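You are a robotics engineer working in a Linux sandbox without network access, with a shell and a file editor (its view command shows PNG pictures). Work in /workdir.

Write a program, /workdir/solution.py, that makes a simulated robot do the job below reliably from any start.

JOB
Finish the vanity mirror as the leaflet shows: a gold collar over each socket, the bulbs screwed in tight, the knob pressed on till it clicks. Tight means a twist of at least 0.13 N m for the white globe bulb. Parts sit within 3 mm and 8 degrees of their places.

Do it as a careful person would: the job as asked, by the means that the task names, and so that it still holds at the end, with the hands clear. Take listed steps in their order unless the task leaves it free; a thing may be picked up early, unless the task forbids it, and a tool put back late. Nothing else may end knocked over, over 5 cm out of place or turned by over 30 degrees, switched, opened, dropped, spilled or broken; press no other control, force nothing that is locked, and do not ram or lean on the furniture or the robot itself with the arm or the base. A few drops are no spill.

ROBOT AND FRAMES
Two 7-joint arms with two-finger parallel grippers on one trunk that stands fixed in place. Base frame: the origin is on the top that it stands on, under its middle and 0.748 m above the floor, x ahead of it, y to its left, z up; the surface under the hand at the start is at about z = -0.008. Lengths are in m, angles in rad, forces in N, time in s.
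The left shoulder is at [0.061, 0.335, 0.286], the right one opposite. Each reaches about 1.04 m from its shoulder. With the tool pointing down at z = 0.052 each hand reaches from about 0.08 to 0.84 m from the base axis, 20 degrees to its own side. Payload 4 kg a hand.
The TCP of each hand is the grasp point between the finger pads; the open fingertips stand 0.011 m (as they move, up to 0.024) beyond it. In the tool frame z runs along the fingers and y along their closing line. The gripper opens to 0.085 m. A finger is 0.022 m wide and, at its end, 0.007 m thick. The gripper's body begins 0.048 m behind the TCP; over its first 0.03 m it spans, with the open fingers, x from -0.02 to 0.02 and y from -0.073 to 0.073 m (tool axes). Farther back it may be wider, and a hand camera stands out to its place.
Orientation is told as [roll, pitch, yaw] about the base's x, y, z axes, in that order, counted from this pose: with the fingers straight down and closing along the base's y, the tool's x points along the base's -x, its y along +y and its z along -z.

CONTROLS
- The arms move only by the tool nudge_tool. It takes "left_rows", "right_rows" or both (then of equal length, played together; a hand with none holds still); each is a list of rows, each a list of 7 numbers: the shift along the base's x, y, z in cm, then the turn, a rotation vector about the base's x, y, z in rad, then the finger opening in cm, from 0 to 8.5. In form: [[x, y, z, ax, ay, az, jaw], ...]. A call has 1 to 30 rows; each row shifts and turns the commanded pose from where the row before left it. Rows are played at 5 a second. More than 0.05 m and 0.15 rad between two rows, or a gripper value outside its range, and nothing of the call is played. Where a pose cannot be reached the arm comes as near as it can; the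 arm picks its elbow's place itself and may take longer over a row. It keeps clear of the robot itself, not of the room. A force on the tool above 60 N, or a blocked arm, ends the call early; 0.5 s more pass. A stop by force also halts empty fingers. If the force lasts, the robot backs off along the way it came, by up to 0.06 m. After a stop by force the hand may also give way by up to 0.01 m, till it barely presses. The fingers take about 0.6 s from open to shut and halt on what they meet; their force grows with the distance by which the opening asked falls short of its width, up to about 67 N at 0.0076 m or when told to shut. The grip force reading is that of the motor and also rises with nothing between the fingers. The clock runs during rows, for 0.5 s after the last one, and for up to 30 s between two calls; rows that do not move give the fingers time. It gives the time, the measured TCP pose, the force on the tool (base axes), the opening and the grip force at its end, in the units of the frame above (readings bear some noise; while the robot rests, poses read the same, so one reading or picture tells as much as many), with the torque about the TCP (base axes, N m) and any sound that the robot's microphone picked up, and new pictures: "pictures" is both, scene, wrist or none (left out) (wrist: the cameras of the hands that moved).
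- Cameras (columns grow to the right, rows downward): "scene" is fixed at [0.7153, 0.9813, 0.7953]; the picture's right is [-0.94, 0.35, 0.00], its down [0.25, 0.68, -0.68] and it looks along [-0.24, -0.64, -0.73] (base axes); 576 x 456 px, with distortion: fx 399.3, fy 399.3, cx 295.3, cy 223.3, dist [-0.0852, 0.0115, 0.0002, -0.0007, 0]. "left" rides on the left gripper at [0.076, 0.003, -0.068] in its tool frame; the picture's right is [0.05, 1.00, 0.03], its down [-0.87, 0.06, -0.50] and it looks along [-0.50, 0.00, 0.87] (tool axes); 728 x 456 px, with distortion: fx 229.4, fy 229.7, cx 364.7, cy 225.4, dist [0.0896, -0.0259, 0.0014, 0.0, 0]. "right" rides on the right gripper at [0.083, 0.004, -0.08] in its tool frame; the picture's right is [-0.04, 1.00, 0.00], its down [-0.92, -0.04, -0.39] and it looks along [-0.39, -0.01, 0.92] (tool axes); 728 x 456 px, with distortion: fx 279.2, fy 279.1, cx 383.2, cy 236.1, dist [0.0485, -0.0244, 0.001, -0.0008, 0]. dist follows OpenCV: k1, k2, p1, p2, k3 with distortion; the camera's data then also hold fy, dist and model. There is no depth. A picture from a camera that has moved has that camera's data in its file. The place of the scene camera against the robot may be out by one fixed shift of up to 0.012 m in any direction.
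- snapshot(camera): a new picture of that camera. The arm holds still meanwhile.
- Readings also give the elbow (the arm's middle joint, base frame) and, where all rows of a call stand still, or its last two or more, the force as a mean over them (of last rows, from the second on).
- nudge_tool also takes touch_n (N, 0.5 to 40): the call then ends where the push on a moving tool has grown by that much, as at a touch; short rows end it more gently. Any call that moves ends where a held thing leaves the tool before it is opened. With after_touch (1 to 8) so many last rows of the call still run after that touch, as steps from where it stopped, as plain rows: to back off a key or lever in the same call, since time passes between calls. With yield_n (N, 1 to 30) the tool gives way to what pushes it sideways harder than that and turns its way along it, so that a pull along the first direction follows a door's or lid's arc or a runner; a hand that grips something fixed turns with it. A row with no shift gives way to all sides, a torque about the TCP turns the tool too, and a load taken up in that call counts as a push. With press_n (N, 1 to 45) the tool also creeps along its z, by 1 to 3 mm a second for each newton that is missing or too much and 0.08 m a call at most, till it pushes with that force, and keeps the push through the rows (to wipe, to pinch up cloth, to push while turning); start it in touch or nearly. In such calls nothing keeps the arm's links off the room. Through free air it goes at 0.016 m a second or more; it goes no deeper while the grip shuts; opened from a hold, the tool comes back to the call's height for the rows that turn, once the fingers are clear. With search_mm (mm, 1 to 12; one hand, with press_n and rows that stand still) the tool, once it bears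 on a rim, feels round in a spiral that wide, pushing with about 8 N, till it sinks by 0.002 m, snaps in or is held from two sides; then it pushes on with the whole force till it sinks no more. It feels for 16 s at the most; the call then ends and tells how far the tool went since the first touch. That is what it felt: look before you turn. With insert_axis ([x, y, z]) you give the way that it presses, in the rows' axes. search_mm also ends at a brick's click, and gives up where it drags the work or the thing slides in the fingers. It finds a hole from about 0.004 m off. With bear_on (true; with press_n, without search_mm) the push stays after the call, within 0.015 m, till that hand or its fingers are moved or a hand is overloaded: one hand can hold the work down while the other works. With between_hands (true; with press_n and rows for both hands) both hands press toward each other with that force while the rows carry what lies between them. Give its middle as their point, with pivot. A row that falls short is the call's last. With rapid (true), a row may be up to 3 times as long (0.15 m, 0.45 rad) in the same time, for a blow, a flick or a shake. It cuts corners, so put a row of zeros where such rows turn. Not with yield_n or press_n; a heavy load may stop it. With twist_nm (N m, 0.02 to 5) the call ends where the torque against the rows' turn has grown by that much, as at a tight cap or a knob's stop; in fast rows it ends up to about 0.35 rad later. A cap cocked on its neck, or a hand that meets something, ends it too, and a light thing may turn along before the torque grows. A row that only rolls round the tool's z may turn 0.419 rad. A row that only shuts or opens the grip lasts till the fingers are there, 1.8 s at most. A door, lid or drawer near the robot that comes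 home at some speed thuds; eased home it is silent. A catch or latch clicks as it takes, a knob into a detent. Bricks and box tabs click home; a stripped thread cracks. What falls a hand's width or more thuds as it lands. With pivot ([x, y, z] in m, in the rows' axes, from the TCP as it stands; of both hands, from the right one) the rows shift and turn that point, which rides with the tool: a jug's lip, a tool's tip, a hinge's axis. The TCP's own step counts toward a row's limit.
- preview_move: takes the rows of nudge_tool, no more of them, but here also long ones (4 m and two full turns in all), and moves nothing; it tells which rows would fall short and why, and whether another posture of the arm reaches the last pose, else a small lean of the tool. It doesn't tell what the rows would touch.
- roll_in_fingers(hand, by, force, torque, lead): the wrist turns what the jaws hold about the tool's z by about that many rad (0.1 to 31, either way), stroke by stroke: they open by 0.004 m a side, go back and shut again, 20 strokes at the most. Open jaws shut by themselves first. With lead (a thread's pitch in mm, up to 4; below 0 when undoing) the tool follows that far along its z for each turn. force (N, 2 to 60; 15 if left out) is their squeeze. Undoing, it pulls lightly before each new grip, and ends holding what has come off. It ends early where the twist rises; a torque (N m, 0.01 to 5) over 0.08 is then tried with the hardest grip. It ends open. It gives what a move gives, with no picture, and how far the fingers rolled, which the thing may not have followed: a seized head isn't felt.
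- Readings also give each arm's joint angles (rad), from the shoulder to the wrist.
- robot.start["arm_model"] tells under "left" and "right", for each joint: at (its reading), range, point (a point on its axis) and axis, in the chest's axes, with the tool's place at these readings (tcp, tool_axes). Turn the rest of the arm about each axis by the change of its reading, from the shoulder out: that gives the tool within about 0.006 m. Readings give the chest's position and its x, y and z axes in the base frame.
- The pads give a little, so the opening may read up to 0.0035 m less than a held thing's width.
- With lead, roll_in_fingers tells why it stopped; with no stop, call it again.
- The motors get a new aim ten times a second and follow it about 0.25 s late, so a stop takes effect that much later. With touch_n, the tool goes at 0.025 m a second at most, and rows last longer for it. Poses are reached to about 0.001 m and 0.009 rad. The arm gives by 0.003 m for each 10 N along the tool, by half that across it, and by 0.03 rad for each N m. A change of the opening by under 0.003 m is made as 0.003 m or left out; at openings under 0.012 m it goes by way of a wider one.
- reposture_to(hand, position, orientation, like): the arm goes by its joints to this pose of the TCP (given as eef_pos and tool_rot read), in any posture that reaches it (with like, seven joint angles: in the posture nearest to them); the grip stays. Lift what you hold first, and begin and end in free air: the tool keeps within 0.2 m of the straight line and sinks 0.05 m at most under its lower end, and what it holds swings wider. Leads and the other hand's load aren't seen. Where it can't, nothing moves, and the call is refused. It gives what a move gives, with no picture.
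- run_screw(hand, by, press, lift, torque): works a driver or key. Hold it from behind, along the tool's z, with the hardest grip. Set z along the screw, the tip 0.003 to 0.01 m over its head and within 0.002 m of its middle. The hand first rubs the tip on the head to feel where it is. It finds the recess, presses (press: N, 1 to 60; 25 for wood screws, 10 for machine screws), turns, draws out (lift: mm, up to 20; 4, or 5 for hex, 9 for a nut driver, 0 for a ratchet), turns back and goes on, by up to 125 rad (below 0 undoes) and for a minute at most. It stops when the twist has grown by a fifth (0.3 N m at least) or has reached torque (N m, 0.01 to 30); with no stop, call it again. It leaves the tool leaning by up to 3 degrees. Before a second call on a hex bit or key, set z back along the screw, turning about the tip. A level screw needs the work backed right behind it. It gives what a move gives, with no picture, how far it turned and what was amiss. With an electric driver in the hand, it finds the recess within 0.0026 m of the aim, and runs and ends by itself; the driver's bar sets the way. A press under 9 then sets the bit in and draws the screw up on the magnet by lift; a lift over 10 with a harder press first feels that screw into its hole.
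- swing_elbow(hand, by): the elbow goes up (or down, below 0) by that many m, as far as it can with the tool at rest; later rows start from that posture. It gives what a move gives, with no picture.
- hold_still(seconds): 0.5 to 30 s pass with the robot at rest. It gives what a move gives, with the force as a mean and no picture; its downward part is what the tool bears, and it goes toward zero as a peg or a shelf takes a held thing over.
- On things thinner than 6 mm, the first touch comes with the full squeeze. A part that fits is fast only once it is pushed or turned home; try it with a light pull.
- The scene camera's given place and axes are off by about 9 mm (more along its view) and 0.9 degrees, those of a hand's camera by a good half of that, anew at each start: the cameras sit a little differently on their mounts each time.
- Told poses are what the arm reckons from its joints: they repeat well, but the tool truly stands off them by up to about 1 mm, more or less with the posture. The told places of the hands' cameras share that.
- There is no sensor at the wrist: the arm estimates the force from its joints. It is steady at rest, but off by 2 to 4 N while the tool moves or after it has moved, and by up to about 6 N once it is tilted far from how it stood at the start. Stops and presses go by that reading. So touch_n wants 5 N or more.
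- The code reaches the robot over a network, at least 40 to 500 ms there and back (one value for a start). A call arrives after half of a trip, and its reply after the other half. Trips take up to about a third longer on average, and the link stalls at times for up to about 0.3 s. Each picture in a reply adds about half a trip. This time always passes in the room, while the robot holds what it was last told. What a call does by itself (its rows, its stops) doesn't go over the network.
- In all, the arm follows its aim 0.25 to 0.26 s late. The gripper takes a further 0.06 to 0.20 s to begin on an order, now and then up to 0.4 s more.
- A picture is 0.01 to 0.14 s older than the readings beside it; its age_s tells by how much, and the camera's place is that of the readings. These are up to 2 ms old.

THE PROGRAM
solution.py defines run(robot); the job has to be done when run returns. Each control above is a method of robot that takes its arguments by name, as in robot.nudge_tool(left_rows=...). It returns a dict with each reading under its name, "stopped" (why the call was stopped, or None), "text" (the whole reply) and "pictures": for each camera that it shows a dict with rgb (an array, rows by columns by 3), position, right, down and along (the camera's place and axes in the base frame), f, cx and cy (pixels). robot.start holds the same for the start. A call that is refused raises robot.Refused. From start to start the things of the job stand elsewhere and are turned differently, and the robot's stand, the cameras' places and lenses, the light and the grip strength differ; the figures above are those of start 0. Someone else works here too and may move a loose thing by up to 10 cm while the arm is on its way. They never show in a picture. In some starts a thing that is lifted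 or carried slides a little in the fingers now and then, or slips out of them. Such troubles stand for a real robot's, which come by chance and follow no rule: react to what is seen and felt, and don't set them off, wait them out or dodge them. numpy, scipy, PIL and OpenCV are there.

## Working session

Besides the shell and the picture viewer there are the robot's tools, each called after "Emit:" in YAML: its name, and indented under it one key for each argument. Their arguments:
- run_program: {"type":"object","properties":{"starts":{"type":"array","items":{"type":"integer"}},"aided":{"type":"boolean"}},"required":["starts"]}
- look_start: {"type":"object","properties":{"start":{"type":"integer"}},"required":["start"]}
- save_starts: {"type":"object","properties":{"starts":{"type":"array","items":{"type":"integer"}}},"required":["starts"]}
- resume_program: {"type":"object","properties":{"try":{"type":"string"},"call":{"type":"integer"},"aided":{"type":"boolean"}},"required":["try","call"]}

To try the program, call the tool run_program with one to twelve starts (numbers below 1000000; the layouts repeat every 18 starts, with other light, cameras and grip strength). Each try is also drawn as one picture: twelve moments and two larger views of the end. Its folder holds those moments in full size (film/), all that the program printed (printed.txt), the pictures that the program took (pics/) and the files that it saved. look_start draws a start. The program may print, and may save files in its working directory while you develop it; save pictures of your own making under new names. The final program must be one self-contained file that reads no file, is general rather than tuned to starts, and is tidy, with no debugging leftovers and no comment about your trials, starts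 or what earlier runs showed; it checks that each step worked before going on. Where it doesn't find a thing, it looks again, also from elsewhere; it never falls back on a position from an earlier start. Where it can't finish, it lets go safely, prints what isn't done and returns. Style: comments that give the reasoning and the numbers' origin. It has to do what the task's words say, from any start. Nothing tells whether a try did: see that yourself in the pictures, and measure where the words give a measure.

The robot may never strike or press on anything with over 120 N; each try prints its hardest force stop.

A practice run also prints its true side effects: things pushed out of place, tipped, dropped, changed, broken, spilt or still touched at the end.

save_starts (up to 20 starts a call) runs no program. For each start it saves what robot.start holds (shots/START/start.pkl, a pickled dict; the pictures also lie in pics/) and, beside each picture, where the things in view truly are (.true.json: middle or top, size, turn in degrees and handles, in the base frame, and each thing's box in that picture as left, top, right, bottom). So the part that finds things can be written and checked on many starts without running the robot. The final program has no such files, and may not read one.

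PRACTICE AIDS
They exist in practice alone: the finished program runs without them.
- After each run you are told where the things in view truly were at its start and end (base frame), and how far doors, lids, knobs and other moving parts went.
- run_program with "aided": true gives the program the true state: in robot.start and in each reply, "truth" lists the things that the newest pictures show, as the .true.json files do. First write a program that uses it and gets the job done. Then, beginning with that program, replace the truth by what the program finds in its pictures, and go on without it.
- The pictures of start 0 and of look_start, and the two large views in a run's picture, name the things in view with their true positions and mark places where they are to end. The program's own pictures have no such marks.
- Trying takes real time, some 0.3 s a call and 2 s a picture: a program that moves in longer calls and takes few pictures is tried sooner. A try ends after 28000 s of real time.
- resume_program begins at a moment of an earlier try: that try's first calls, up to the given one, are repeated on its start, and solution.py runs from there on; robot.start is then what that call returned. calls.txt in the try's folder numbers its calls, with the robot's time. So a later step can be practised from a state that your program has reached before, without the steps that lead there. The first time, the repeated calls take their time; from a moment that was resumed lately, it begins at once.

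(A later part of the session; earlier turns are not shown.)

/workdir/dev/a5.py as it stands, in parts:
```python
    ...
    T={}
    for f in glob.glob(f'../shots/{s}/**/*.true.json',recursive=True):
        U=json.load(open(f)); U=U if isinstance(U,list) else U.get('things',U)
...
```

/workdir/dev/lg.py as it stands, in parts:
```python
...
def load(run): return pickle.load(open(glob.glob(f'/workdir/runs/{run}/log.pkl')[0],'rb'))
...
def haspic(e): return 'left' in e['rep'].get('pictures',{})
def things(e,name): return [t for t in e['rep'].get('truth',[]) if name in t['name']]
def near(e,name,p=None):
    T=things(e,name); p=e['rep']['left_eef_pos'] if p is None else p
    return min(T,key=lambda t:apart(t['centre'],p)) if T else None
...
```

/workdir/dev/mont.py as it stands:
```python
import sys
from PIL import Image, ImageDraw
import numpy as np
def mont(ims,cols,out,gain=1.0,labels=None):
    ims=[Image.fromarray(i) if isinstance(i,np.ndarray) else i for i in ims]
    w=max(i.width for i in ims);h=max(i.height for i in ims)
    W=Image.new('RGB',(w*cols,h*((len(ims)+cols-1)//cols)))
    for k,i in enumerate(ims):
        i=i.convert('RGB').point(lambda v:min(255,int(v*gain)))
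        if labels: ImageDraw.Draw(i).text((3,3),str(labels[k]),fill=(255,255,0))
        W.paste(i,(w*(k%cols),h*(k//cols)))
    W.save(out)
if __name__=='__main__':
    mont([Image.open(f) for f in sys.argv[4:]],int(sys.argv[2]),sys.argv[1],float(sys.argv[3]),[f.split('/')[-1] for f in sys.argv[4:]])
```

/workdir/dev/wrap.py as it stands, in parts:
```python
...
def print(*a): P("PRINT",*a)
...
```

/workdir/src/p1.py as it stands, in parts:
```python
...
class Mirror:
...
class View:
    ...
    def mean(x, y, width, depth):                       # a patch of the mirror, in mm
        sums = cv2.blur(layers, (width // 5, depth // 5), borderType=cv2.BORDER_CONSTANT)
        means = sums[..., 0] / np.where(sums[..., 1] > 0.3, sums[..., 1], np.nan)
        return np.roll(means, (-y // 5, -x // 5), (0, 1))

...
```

```bash
cd /workdir && sed -n 331,700p src/p3.py
```

```text
            if socket in found or len(found) >= (2 if shape is KNOB else 4):
                seat = self.seat(shape, socket)
                seat[:2] = found.get(socket, seat)[:2]
                slide = self.depth_in_fingers(view, shape, held) - at_first
                return Pose.putting(held + slide * UP, seat, pose.yaw, pose.lean)
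            self.survey()
        raise Setback(f"the seat of the {shape.name} is not in sight")

    def depth_in_fingers(self, view, shape, held):
        """Where the view shows the held part along the tool's z.

        One view gives only the line of sight to it.  A shift is put down to a slide along the
        fingers; if it was across them, feel_in makes up for that.
        """
        tcp, tool, _ = view.hand
        place, share = max((fit_shape([view], shape, self.mirror.scale,
                                      tcp + tool @ (held + slide * UP), 3 * MM)
                            for slide in (0, -5 * MM, 5 * MM)), key=lambda fit: fit[1])
        sight = (place - view.eye) @ tool
        z = self.camera[2] + sight[2] / sight[0] * (held[0] - self.camera[0])
        return z if share > 0.25 else held[2]

    def feel_in(self, shape, pose, entry):
        """Lowers the held part by touch; where it lands on the rim, tries ever wider round it."""
        arm = self.arm
        # About how far off each part may be and still be guided in by its chamfer.
        stride = {COLLAR: 1.2 * MM, KNOB: 0.8 * MM, BULB: 2.2 * MM}[shape]
        rim, short = 0.0, entry + 5 * MM
        for offset in np.vstack([np.zeros(3)] + [n * ring(6 * n) for n in (1, 2, 3, 4)]):
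            goal = pose.shifted(stride * offset)
            arm.move(goal.shifted((max(entry, short) + 3 * MM) * UP), step=15 * MM)
            arm.move(goal.shifted(-2 * MM * UP), step=1.5 * MM, touch_n=6)
            if not arm.holding:
                raise Setback(f"the {shape.name} slipped out of the fingers")
            short = arm.tcp[2] - goal.tcp[2]
            # It is in if it got to its seat, or well below where the rim was felt.
            if short < max(2.8 * MM, rim - 0.7 * entry):
                return short
            rim = min(max(rim, short), entry + 6 * MM)
        raise Setback(f"the {shape.name} does not go on")

    def put_on(self, shape, socket, held):
        """Carries the held part to its seat and leaves it there."""
        foot = self.mirror.scale * (STEM if shape is BULB else shape.half_height)
        self.hang = held[2] + foot
        # How far above its seat the part first meets the socket or shaft.
        entry = (self.mirror.level(SHAFT_TOP if shape is KNOB else SOCKET_TOP) + foot
                 - self.seat(shape, socket)[2])
        self.feel_in(shape, self.line_up(shape, socket, held, entry), entry)
        self.let_go()
        self.seated.add((shape, socket))

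    def let_go(self):
        self.arm.grip(self.arm.width + 9 * MM)
        self.origin, self.hang = None, 0.03

    def check_seated(self, shape, socket):
        """Gives the part's place; if the hand's shadow leaves doubt, looks from higher up."""
        arm = self.arm
        for close in (True, False):
            if close:
                arm.move(arm.aim.shifted(0.05 * UP).within_reach(), look=True)
            view = arm.view() if close else self.look_at(self.seat(shape, socket), 0.2)
            self.track_mirror(view)
            seat = self.seat(shape, socket)
            place, share = fit_shape([view], shape, self.mirror.scale, seat)
            self.note(share, apart(place, seat))
            if share > PRESENT and apart(place, seat) < 2.5 * MM:
                return place
        self.seated.discard((shape, socket))
        raise Setback(f"the {shape.name} does not sit right")

    def note(self, *a): pass

    def press_knob(self):
        arm = self.arm
        top = self.seat(KNOB, None) + KNOB.half_height * self.mirror.scale * UP
        pose, _ = self.choose([Pose.putting(fingertip(0) * UP, top, yaw) for yaw in YAWS])
        arm.grip(0.0)
        self.travel(pose.shifted(15 * MM * UP))
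        arm.move(pose.shifted(-2 * MM * UP), step=1.5 * MM, touch_n=6)
        while not arm.snaps and arm.push < 48 and arm.tcp[2] > pose.tcp[2] - 8 * MM:
            arm.move(arm.aim.shifted(-2 * MM * UP), step=MM)
        arm.move(pose.shifted(15 * MM * UP), step=10 * MM)
        if not arm.snaps:
            raise Setback("the knob did not click")

    # Screwing in

    def bear_down(self):
        """Presses on the held bulb; arm and pads give 1 mm for 2 to 3 N."""
        for _ in range(4):
            missing = PRESS - self.arm.push
            if missing < 4:
                return
            self.arm.move(self.arm.aim.shifted(-missing / 2.6 * MM * UP), step=3 * MM)
        raise Setback("the bulb gives way")

    def ease_off(self):
        self.arm.move(self.arm.aim.at_height(self.arm.tcp[2]), step=3 * MM)
        self.arm.grip(self.arm.width + 11 * MM)

    def regrip(self, yaw):
        self.arm.move(replace(self.arm.aim, yaw=yaw), turn=0.4)
        self.arm.grip(0.0)
        if abs(self.arm.width - 2 * BULB.radius * self.mirror.scale) > 4 * MM:
            raise Setback("the fingers did not close on the bulb")

    def turn_in(self, socket, angle, rate, **options):
        """Turns the held bulb clockwise, following its thread down; True if that was stopped."""
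        self.bear_down()
        aim = self.arm.aim
        sink = angle / (2 * np.pi) * PITCH * self.mirror.scale
        stopped = self.arm.move(replace(aim, yaw=aim.yaw - angle).shifted(-sink * UP), turn=rate,
                                **options)
        self.turned[socket] += aim.yaw - self.arm.aim.yaw
        return stopped

    def mirror_followed(self, socket, most):
        """Whether the last picture shows the mirror turned along with the bulb, by up to most."""
        view, before = self.arm.view(), self.mirror
        mirror, share = max((fit_frame(view, before.turned(-angle, SOCKETS[socket]), 5 * MM)
                             for angle in np.arange(0, most + 0.04, 0.04)), key=lambda fit: fit[1])
        if share > 0.3 and before.yaw - mirror.yaw > 0.03:
            self.mirror = mirror
            self.turned[socket] -= before.yaw - mirror.yaw
        return self.mirror is not before

    def tighten(self, socket):
        for step in range(7):
            self.turn_in(socket, 0.01, 0.015, look=step == 6)
            if self.arm.twist > 0.45:
                return True
        return self.mirror_followed(socket, 0.08)

    def screw_in(self, socket):
        arm = self.arm
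        globe = self.check_seated(BULB, socket)
        pose = Pose.putting(PADS, globe, bearing(globe) - 0.7)
        arm.move(pose.at_height(arm.aim.tcp[2]))
        arm.take_stock()
        arm.move(pose, step=4 * MM, touch_n=8)
        free = min(self.threads) - 0.6 if self.threads else 14.4
        while self.turned[socket] < free - 0.1:
            self.regrip(pose.yaw)
            if self.turn_in(socket, min(4.8, free - self.turned[socket]), 0.4, twist_nm=0.45):
                free = 0.0
            self.ease_off()
        inward = unit((self.mirror.point((0, 0), 0) - globe) * [1, 1, 0])
        watching = max(pose.yaw - np.arange(0, 3.3, 0.1),
                       key=lambda yaw: -heading(yaw - 0.75) @ inward)
        for _ in range(8):
            self.regrip(watching)
            for _ in range(6):
                stopped = self.turn_in(socket, 0.25, 0.02, twist_nm=0.3, look=True)
                if (self.mirror_followed(socket, 0.25) or stopped) and self.tighten(socket):
                    self.threads.append(self.turned[socket])
                    self.ease_off()
                    arm.move(arm.aim.shifted(0.05 * UP), look=True)
                    self.track_mirror(arm.view())
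                    return self.turned[socket]
            self.ease_off()
        raise Setback("the bulb does not get tight")

    # The whole

    def fit(self, shape, socket):
        if (shape, socket) not in self.seated:
            self.put_on(shape, socket, self.pick(shape))
        if shape is BULB:
            self.screw_in(socket)
        else:
            self.check_seated(shape, socket)
        if shape is KNOB:
            self.press_knob()

    def recover(self):
        """Puts a part that is still held back where it was, and looks at everything anew."""
        arm = self.arm
        if arm.holding and self.origin is not None:
            self.travel(self.origin.shifted(25 * MM * UP))
            arm.move(self.origin, step=3 * MM, touch_n=6)
        if arm.holding or self.origin is not None:
            self.let_go()
        self.survey()

    def finish(self):
        self.find_mirror()
        steps = [(COLLAR, s) for s in range(6)] + [(KNOB, None)] + [(BULB, s) for s in range(6)]
        upset = False
        for shape, socket in steps:
            for _ in range(5):
                try:
                    if upset:
                        self.recover()
                    upset = False
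                    self.fit(shape, socket)
                    break
                except Missing as setback:
                    print(setback)
                    break
                except Setback as setback:
                    print(setback)
                    upset = True
        self.survey()


def run(robot):
    Job(robot).finish()
```

```bash
cd /workdir && cat dev/wrap.py dev/lg.py dev/b3.py dev/sm.py dev/ed.py dev/a7.py
```

```text
# ======================= dev wrapper (not part of the final program)
import pickle, traceback, functools, time as _time
np.set_printoptions(precision=4, suppress=True, linewidth=220)
_f=open('dbg.txt','w'); _log=[]; _stack=[]; _J=[None]
import builtins
def P(*a): builtins.print(len(_log),*a,file=_f,flush=True)
def print(*a): P("PRINT",*a)
class _Robot:
    def __init__(s,r): s._r=r; s.start=r.start; s.Refused=r.Refused; s.truth=r.start.get('truth'); s.last=r.start; s.keep('start',{},r.start)
    def keep(s,name,k,rep):
        j=_J[0]; d={x:v for x,v in rep.items() if x not in('text','arm_model') and not x.startswith(('right','chest'))}
        _log.append(dict(name=name,args=k,rep=d,stack=list(_stack),mirror=None if j is None or j.mirror is None else tuple(vars(j.mirror).values()),mount=None if j is None else j.arm.mount))
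    def __getattr__(s,name):
        def call(**k):
            rep=getattr(s._r,name)(**k); s.keep(name,k,rep)
            if rep.get('pictures') and rep.get('truth'): s.truth=rep['truth']
            if name=='nudge_tool':
                s.last=rep
                if rep['stopped'] or 'heard' in rep or any('reach' in x for x in rep): P('   !',_stack[-1:],rep['stopped'],rep.get('heard'),[x for x in rep if 'reach' in x],rep['left_force'],rep['left_ft_torque'][2])
            return rep
        return call
def _short(v):
    if isinstance(v,Shape): return v.name
    if isinstance(v,(View,)): return 'V'
    if isinstance(v,list) and v and isinstance(v[0],Pose): return '..'
    if isinstance(v,(list,tuple)): return [_short(x) for x in v][:4]
    if isinstance(v,np.ndarray): return str(np.round(v*1e3,1)) if v.size<7 else 'arr'
    if isinstance(v,dict): return list(v)
    if isinstance(v,Pose): return '%s y%.2f l%.2f'%(np.round(v.tcp*1e3,1),v.yaw,v.lean)
    if isinstance(v,float): return float('%.4g'%v)
    return v if isinstance(v,(int,str,type(None))) else type(v).__name__
def _trace(cls,name,show=True):
    f=getattr(cls,name,None)
    if f is None: return
    @functools.wraps(f)
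    def g(self,*a,**k):
        _J[0]=self; _stack.append(name)
        try:
            r=f(self,*a,**k)
            if show and 'look_at' not in _stack: P(' '*len(_stack)+name,*[_short(x) for x in a],'->',_short(r),'t=%.0f'%self.arm.reply['time_s'])
            return r
        except Setback as e:
            if not getattr(e,'told',0): P('SETBACK',_stack,e); e.told=1
            raise
        finally: _stack.pop()
    setattr(cls,name,g)
for _n in [n for n,v in vars(Job).items() if callable(v) and n[0]!='_' and n not in 'seat obstacles hand_points resting_places overviews first_views'.split()]:
    _trace(Job,_n,_n not in('travel','look_at','parts_in','track_mirror','bear_down','ease_off','regrip','turn_in','fit','recover'))
_run=run
def run(robot):
    try: _run(_Robot(robot))
    except Exception: P(traceback.format_exc()); raise
    finally:
        P('cpu',_time.process_time())
        for e in _log:
            for c,p in list(e['rep'].get('pictures',{}).items()):
                e['rep']['pictures']={**e['rep']['pictures'],c:{**p,'rgb':cv2.imencode('.png',p['rgb'])[1]}}
        pickle.dump(_log,open('log.pkl','wb'))
import sys; sys.path[:0]=['/workdir/dev','/workdir/src']
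import pickle, glob, warnings
from sol import *
from mont import mont
np.set_printoptions(precision=1,suppress=True,linewidth=220)
NAMES={COLLAR:'gold bulb collar',KNOB:'black dimmer knob',BULB:'white globe bulb'}
def load(run): return pickle.load(open(glob.glob(f'/workdir/runs/{run}/log.pkl')[0],'rb'))
def axes(r): return Rotation.from_euler('xyz',r['left_tool_rot']).as_matrix()@np.diag([-1.,1,-1])
def view(e,cam='left'):
    r=e['rep']; p=dict(r['pictures'][cam]); p['rgb']=cv2.imdecode(p['rgb'],1)
    if cam!='left': return View(p)
    return View(p,np.zeros(6) if e['mount'] is None else e['mount'],(np.array(r['left_eef_pos']),axes(r),r['left_gripper_width']))
def haspic(e): return 'left' in e['rep'].get('pictures',{})
def things(e,name): return [t for t in e['rep'].get('truth',[]) if name in t['name']]
def near(e,name,p=None):
    T=things(e,name); p=e['rep']['left_eef_pos'] if p is None else p
    return min(T,key=lambda t:apart(t['centre'],p)) if T else None
def line(i,e):
    r=e['rep']
    if 'left_eef_pos' not in r: return f"{i} {e['name']}"
    return f"{i} {e['stack'][-1] if e['stack'] else ''} {np.array(r['left_eef_pos'])*1e3} y{r['left_tool_rot'][2]:.3f} F{np.array(r['left_force'])} T{r['left_ft_torque'][2]:.2f} w{r['left_gripper_width']*1e3:.1f} g{r['left_gripper_force']:.0f} {'STOP' if r['stopped'] else ''} {r.get('heard','')}"
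def crop(v,X,half,size=300):
    u=v.pixels(np.array(X,float)); h=int(half/np.linalg.norm(X-v.eye)*v.picture['f'])
    im=cv2.resize(cv2.getRectSubPix(v.picture['rgb'],(2*h,2*h),tuple(map(float,u))),(size,size),interpolation=cv2.INTER_CUBIC)
    return im,lambda P:(v.pixels(np.array(P,float))-u)*size/(2*h)+size/2-.5
def dots(im,uv,c=(255,0,0)):
    for q in np.reshape(uv,(-1,2)):
        if np.isfinite(q).all(): cv2.circle(im,tuple(np.int32(q.round())),1,c,-1)
def job(L,i):
    e=L[i]; j=Job.__new__(Job); j.mirror=Mirror(*e['mirror']); v=view(e); j.camera=(v.eye-v.hand[0])@v.hand[1]
    j.loose={COLLAR:[],KNOB:[],BULB:[]}; j.seated=set(); j.arm=Arm.__new__(Arm); j.arm.aim=Pose(v.hand[0],-2.5); return j
from lg import *
R=[];S=[]
for d in sorted(glob.glob('/workdir/runs/01[456]*')):
    run=d.split('/')[-1]; L=load(run)
    for i,e in enumerate(L):
        if e['stack'][-1:]==['pick'] and haspic(e) and e['rep']['left_gripper_force']>5:
            a,b=[n for n in range(i) if haspic(L[n])][-2:]; j=job(L,a); m=j.mirror
            w=e['rep']['left_gripper_width']/m.scale; sh=KNOB if w<.028 else COLLAR if w<.0368 else BULB
            p=np.array(near(L[b],NAMES[sh])['centre'])
            n=next((n for n in range(i+1,len(L)) if haspic(L[n])),None)
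            if n and L[n]['rep']['left_gripper_force']>5:
                h=(p+(11*MM*UP if sh is BULB else 0)-e['rep']['left_eef_pos'])@axes(e['rep']); s=(j.depth_in_fingers(view(L[n]),sh,h)-j.depth_in_fingers(view(e),sh,h))*1e3
                if abs(s)>1.6: print('slide',run[-3:],i,sh.name,'%.1f'%s,end='; ')
                else: S.append((sh.name,s))
            tr=[t for f in L[a:i+3] for t in things(f,'collar tray')]
            if sh is BULB or not tr: continue
            tr=tr[0]; j.look_at=lambda *x:view(L[a]); j.arm.opening=2*sh.radius*m.scale+7*MM
            v,pl,nb,walls=j.inspect(sh,p); g,room=j.plan_grasp(sh,pl,np.vstack([nb,walls]))
            y=np.radians(tr['yaw']); c=np.r_[tr['centre'][:2],tr['foot_top_z'][1]]
            tw=posts([c+heading(y+q*np.pi/2)*(1+tr['size'][q%2]/2-2*MM) for q in range(4)],1.)
            true=clearance(g,j.hand_points(j.arm.opening),tw); R.append((room*1e3,true*1e3,g.lean))
            if min(room,true)<1.2*MM: print('\n',run,i,'room %.1f true %.1f lean %.2f'%R[-1],len(walls))
R=np.array(R); print('\n',len(R),np.percentile(R,[0,10,50,100],axis=0))
for n in('collar','knob','bulb'): s=[x for m,x in S if m==n]; print(n,len(s),'%.2f %.2f'%(np.mean(s),np.std(s)))
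# compact summary of runs
from lg import *
import re
for pat in sys.argv[1:]:
  for d in sorted(glob.glob(f'/workdir/runs/{pat}*')):
    run=d.split('/')[-1]; txt=open(d+'/dbg.txt').read(); L=load(run)
    print('==',run,'k%.3f'%L[-1]['mirror'][4] if L[-1]['mirror'] else '','threads',*re.findall(r'screw_in \d -> ([\d.]+)',txt),'| snapF',re.findall(r'snap \[\] \[.*, ([\d.-]+)\]',txt),'| cpu',re.findall(r'cpu (\d+)',txt))
    for l in txt.splitlines():
        if 'SETBACK' in l or 'Error' in l or re.search('mirror_followed.*True|tighten.*False|thud|crack|reach',l): print('  ',re.sub(r"stopped in row (\d+) \(left hand\):|'finish', 'fit', ",'',l)[:170])
    # misses and in-hand truth
    out=[]
    for i,e in enumerate(L):
        if e['stack'][-1:]==['pick'] and haspic(e) and e['rep']['left_gripper_force']>5:
            j=next((j for j in range(i+1,len(L)) if haspic(L[j])),None)
            n=0
            for f in L[i+1:]:
                if 'put_on' not in f['stack']: break
                n+='touch_n' in f['args']
            w=e['rep']['left_gripper_width']/e['mirror'][4]; nm='knob' if w<.028 else 'bulb collar' if w<.0368 else 'globe'
            s=f'{i}{nm[-3]}'+(f'x{n}' if n!=1 else '')
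            a,b=near(e,nm),j and near(L[j],nm)
            if a and b:
                h=[(np.array(t['centre'])-f['rep']['left_eef_pos'])@axes(f['rep'])*1e3 for t,f in((a,e),(b,L[j]))]
                if abs(h[1]-h[0]).max()>1.8 or b['tilt']>1: s+=f'slid{h[1]-h[0]}t{b["tilt"]}'
            if len(s)>len(str(i))+1: out.append(s)
    print('  ',*out)
    print('   short',*['%s%.1f'%(a[0],float(b)*1e3) for a,b in re.findall(r'feel_in (\w+) .* -> ([\d.e-]+)',txt)],'| seated',*['%.2f/%.1f'%(float(a),float(b)*1e3) for a,b in re.findall(r'note ([\d.]+) ([\d.e-]+)',txt) if float(a)<.8 or float(b)>.0015])
class F:
    def __init__(s,p): s.p='/workdir/src/'+p; s.s=open(s.p).read()
    def r(s,a,b):
        assert s.s.count(a)==1,(s.s.count(a),a); s.s=s.s.replace(a,b); return s
    def between(s,a,b,new):
        assert s.s.count(a)==1,(s.s.count(a),a); i=s.s.index(a); j=len(s.s) if b is None else s.s.index(b,i); s.s=s.s[:i]+new+s.s[j:]; return s
    def w(s): open(s.p,'w').write(s.s)
from lg import *
ims=[]
for a in sys.argv[1:]:
    run,i,nm=a.split(':'); i=int(i); L=load(run); sh=dict(c=COLLAR,k=KNOB,b=BULB)[nm]
    j=next(j for j in range(i+1,len(L)) if haspic(L[j])); row=[]
    for n in (i,j):
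        e=L[n]; m=Mirror(*e['mirror']); v=view(e); t=near(e,NAMES[sh]); tcp,ax,_=v.hand
        p=np.array(t['centre'])+(11*MM*m.scale*UP if sh is BULB else 0)
        print(a,line(n,e),'held',(p-tcp)@ax*1e3,'tilt',t['tilt'])
        im,pr=crop(v,tcp+ax@[0,0,.022],.04,240); im=np.uint8(255*(im/255)**.6); row.append(im)
    print('    stops',*[f"{np.array(L[n]['rep']['left_eef_pos'])[2]*1e3:.1f}" for n in range(j,j+40) if n<len(L) and 'touch_n' in L[n]['args'] and L[n]['stack'][-1]=='put_on' and all('put_on' in f['stack'] for f in L[j:n])])
    ims.append(np.vstack(row))
cv2.imwrite('../v/a7.png',np.hstack(ims)[...,::-1])
```

View /workdir/start0/pics/000_scene.png

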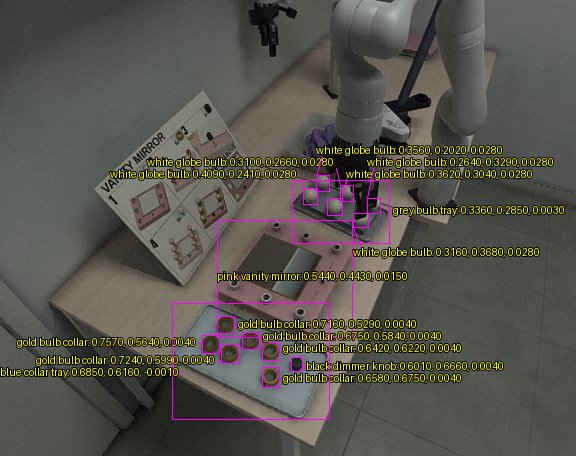

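```bash
cd /workdir/dev && cat > c1.py <<'E'
from lg import *
import json
ims=[]
for s in range(18):
    f=glob.glob(f'/workdir/shots/{s}/pics/*scene.png')[0]
    T=json.load(open(f.replace('.png','.true.json')))
    T=T if isinstance(T,list) else T.get('things',T)
    if s==0: print([t['name'] for t in T])
    im=cv2.imread(f)
    ims.append(im)
g=[cv2.cvtColor(i,cv2.COLOR_BGR2GRAY) for i in ims]
out=[]
for im in ims:
    c=cv2.resize(im[60:330,50:320],(330,330),interpolation=cv2.INTER_CUBIC); c=np.uint8(np.clip(c*(200/np.percentile(c,97)),0,255)); out.append(c)
cv2.imwrite('../v/c1.png',np.vstack([np.hstack(out[i:i+6]) for i in (0,6,12)]))
E
python3 c1.py; python3 a7.py 014_start5:63:c 015_start101:33:c 015_start101:63:c 016_start110:23:c 016_start112:59:c 016_start114:390:b
```

```text
['pink vanity mirror', 'gold bulb collar', 'gold bulb collar', 'gold bulb collar', 'gold bulb collar', 'gold bulb collar', 'gold bulb collar', 'white globe bulb', 'white globe bulb', 'white globe bulb', 'white globe bulb', 'white globe bulb', 'white globe bulb', 'black dimmer knob', 'grey bulb tray', 'blue collar tray']
014_start5:63:c 63 pick [798.7 573.9  23.8] y2.794 F[0.2 3.1 1.1] T0.03 w35.3 g66   held [-0.8 -0.  21.5] tilt 0
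014_start5:63:c 65 travel [563.6 305.7 103.7] y-2.533 F[-0.4  2.9 -1.7] T-0.11 w35.3 g66   held [-0.9 -0.  21.4] tilt 0
    stops 63.7 65.1 63.6 63.5 47.7
015_start101:33:c 33 pick [658.4 665.6  26.6] y1.744 F[0.5 1.4 1.3] T-0.02 w33.3 g52   held [-0.3 -0.7 16.6] tilt 0
015_start101:33:c 35 travel [677.6 447.2 109.6] y1.049 F[0.2 1.7 0.5] T0.10 w33.3 g52   held [-0.1 -0.5 16.6] tilt 0
    stops 49.4
015_start101:63:c 63 pick [533.6 658.8  27.3] y-2.094 F[0.6 2.9 0.7] T-0.12 w33.3 g61   held [ 1.7  0.6 17.3] tilt 0
015_start101:63:c 65 travel [544.6 299.9 111.3] y-2.094 F[ 0.8  2.1 -1.4] T-0.05 w33.3 g60   held [ 0.8  1.2 17.3] tilt 0
    stops 50.5
016_start110:23:c 23 pick [556.7 700.3  26.7] y1.309 F[0.9 0.4 0.8] T0.13 w36.0 g38   held [-0.8 -0.1 15.7] tilt 0
016_start110:23:c 25 travel [608.9 547.7 113.8] y1.309 F[0.7 0.1 0.2] T-0.05 w36.0 g38   held [-0.3  0.  15.8] tilt 0
    stops
016_start112:59:c 59 pick [652.9 704.9  18.6] y-2.266 F[-1.2  0.7  1.2] T0.31 w37.2 g66   held [-0.6  0.7 15.6] tilt 0
016_start112:59:c 61 travel [575.8 411.1 107.5] y-1.574 F[ 0.4 -0.9  1.3] T-0.11 w37.2 g66   held [-0.1 -0.8 14.5] tilt 0
    stops
016_start114:390:b 390 pick [398.6 179.2  51.5] y-2.882 F[-2.6  1.1  2.4] T0.17 w40.3 g23   held [-0.6  0.  10.3] tilt 0
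016_start114:390:b 392 travel [447.7 339.  137. ] y-2.875 F[-2.6  1.   3.2] T0.09 w40.3 g23   held [-0.7 -0.2  9.8] tilt 0
    stops
```

View /workdir/v/c1.png

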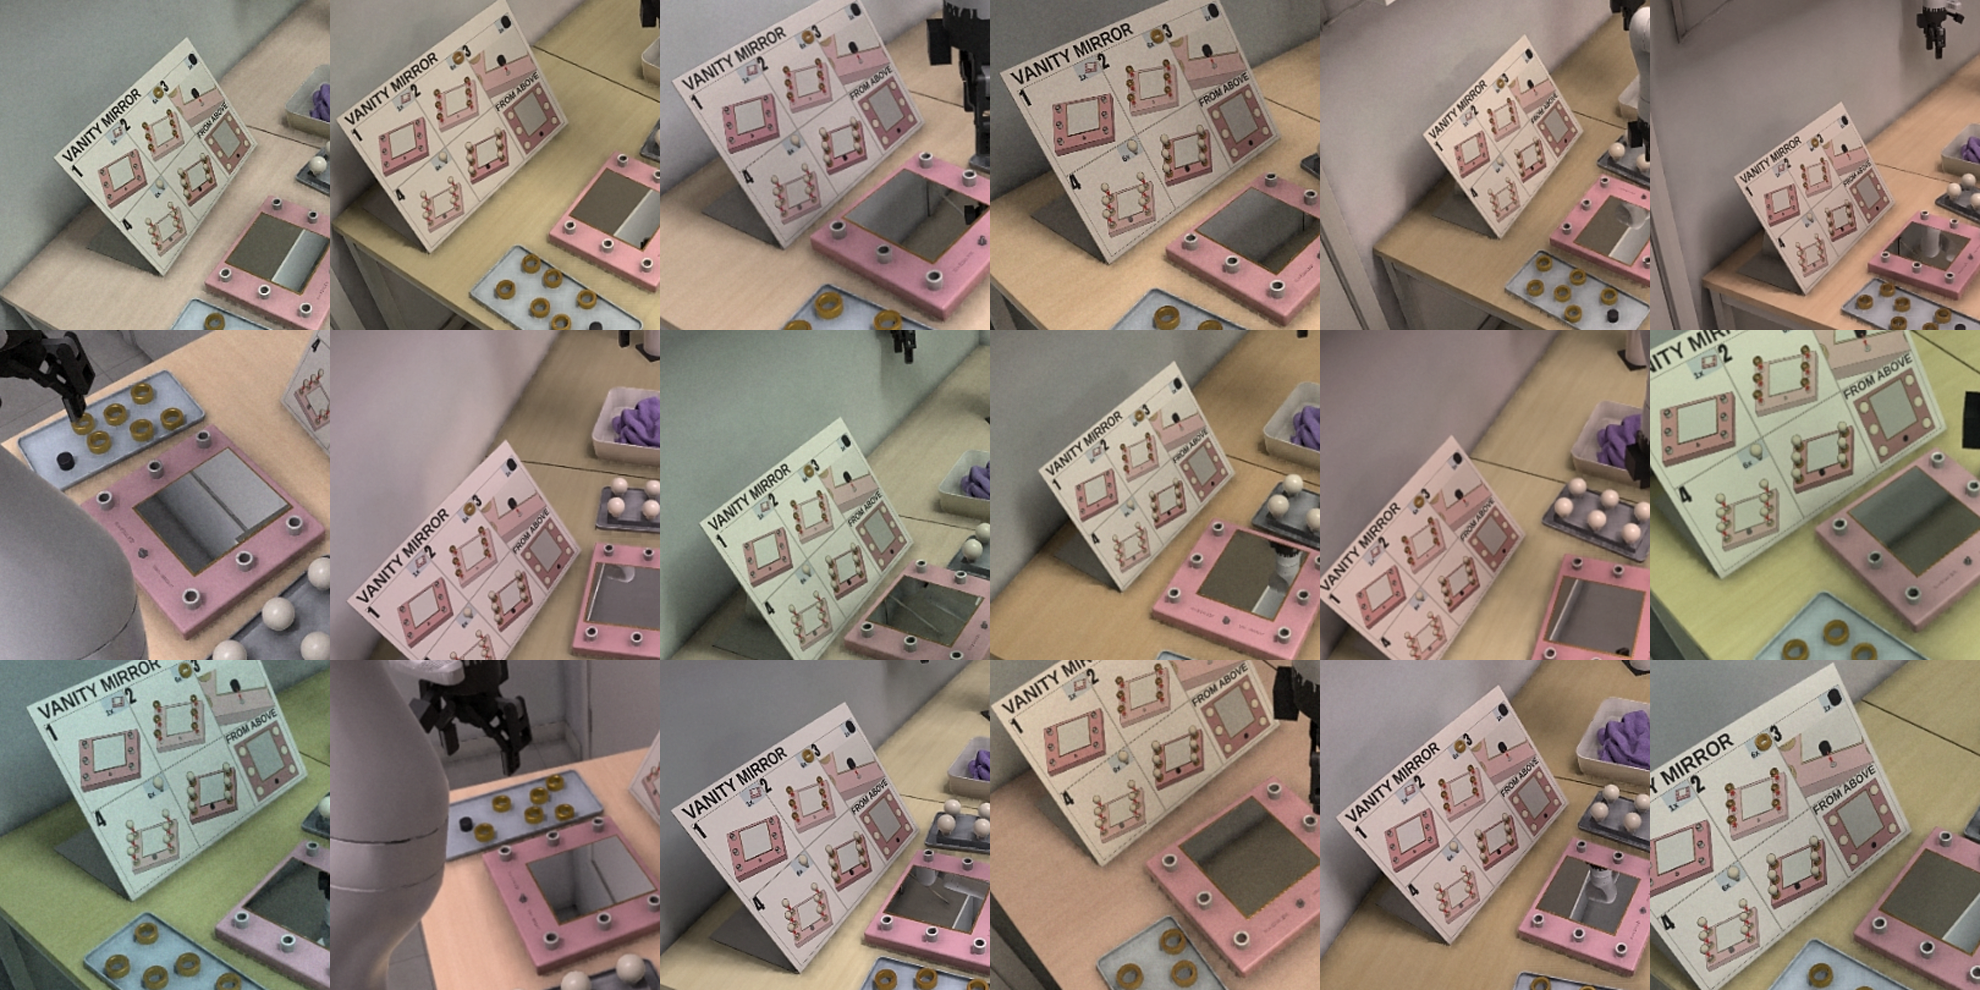

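View /workdir/v/a7.png

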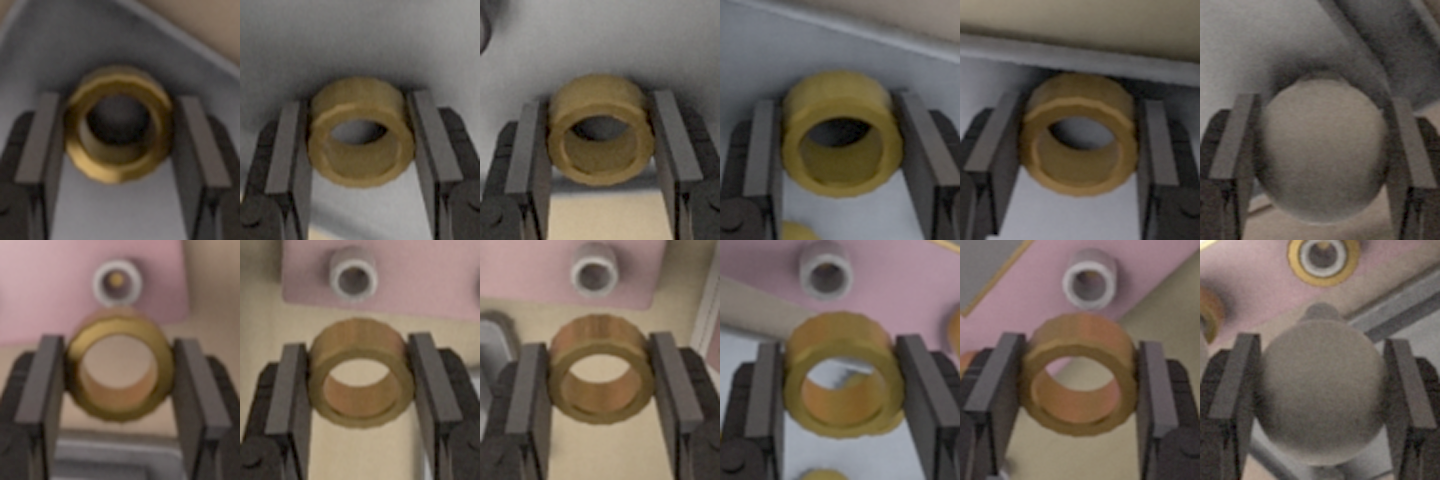

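```bash
cd /workdir/dev && cat > c2.py <<'E'
from lg import *
import re
# loose and tight globe heights against thread length
for d in sorted(glob.glob('/workdir/runs/01[56]*')):
    run=d.split('/')[-1]; L=load(run); txt=open(d+'/dbg.txt').read(); th=re.findall(r'screw_in \d -> ([\d.]+)',txt)
    lo=[];ti=[]
    for i,e in enumerate(L):
        if haspic(e) and e['stack'][-2:]==['screw_in','check_seated']:
            m=Mirror(*e['mirror']); t=near(e,'globe'); mi=things(e,'vanity')[0]; lo.append(((t['centre'][2]-mi['foot_top_z'][0])/m.scale*1e3+11,t['tilt']))
        if haspic(e) and e['stack'][-1:]==['screw_in']:
            m=Mirror(*e['mirror']); t=near(e,'globe'); mi=things(e,'vanity')[0]; ti.append((t['centre'][2]-mi['foot_top_z'][0])/m.scale*1e3+11)
    if lo: print(run,'k%.2f'%m.scale,th[:1],np.array(lo)[:,0],np.array(lo)[:,1].max(),'%.1f'%np.mean(ti))
E
python3 c2.py
```

```text
015_start100 k1.02 ['21.08'] [81.4 81.4 81.4 81.4 74.6] 43.0 71.6
015_start101 k0.93 ['17.62'] [79. 79. 79. 79. 79. 79.] 0.0 71.5
015_start102 k0.95 ['21.08'] [81.7 81.7 81.7 81.7] 0.0 72.2
015_start103 k0.97 ['21.88'] [80.8 80.8 80.8] 0.0 71.5
015_start104 k0.96 ['18.45'] [79.9 79.9 79.9 79.9 79.9 79.9] 0.0 72.6
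015_start105 k1.01 ['21.7'] [82.2 82.2 82.2 82.2 82.2 82.2] 0.0 72.3
016_start107 k0.94 ['20.8'] [81.6 81.6 81.6 81.6 81.6 81.6] 0.0 71.9
016_start108 k0.98 ['19.13'] [81.3 81.3 81.3 81.3 81.3 81.3] 0.0 72.2
016_start109 k0.97 ['17.81'] [80. 80. 80. 80. 80. 80.] 0.0 71.8
016_start110 k1.01 ['19.25'] [80.2 80.2 80.2 80.2 80.2 80.2] 0.0 72.3
016_start111 k0.94 ['16.98'] [79.3 79.3 79.3 79.3 79.3 79.3] 0.0 71.8
016_start112 k1.04 ['15.6'] [79.2 79.2 79.2 79.2 79.2 79.2] 0.0 71.5
016_start114 k1.02 ['22.06'] [81.5 81.5 81.5 81.5 81.5 81.5] 0.0 71.7
```

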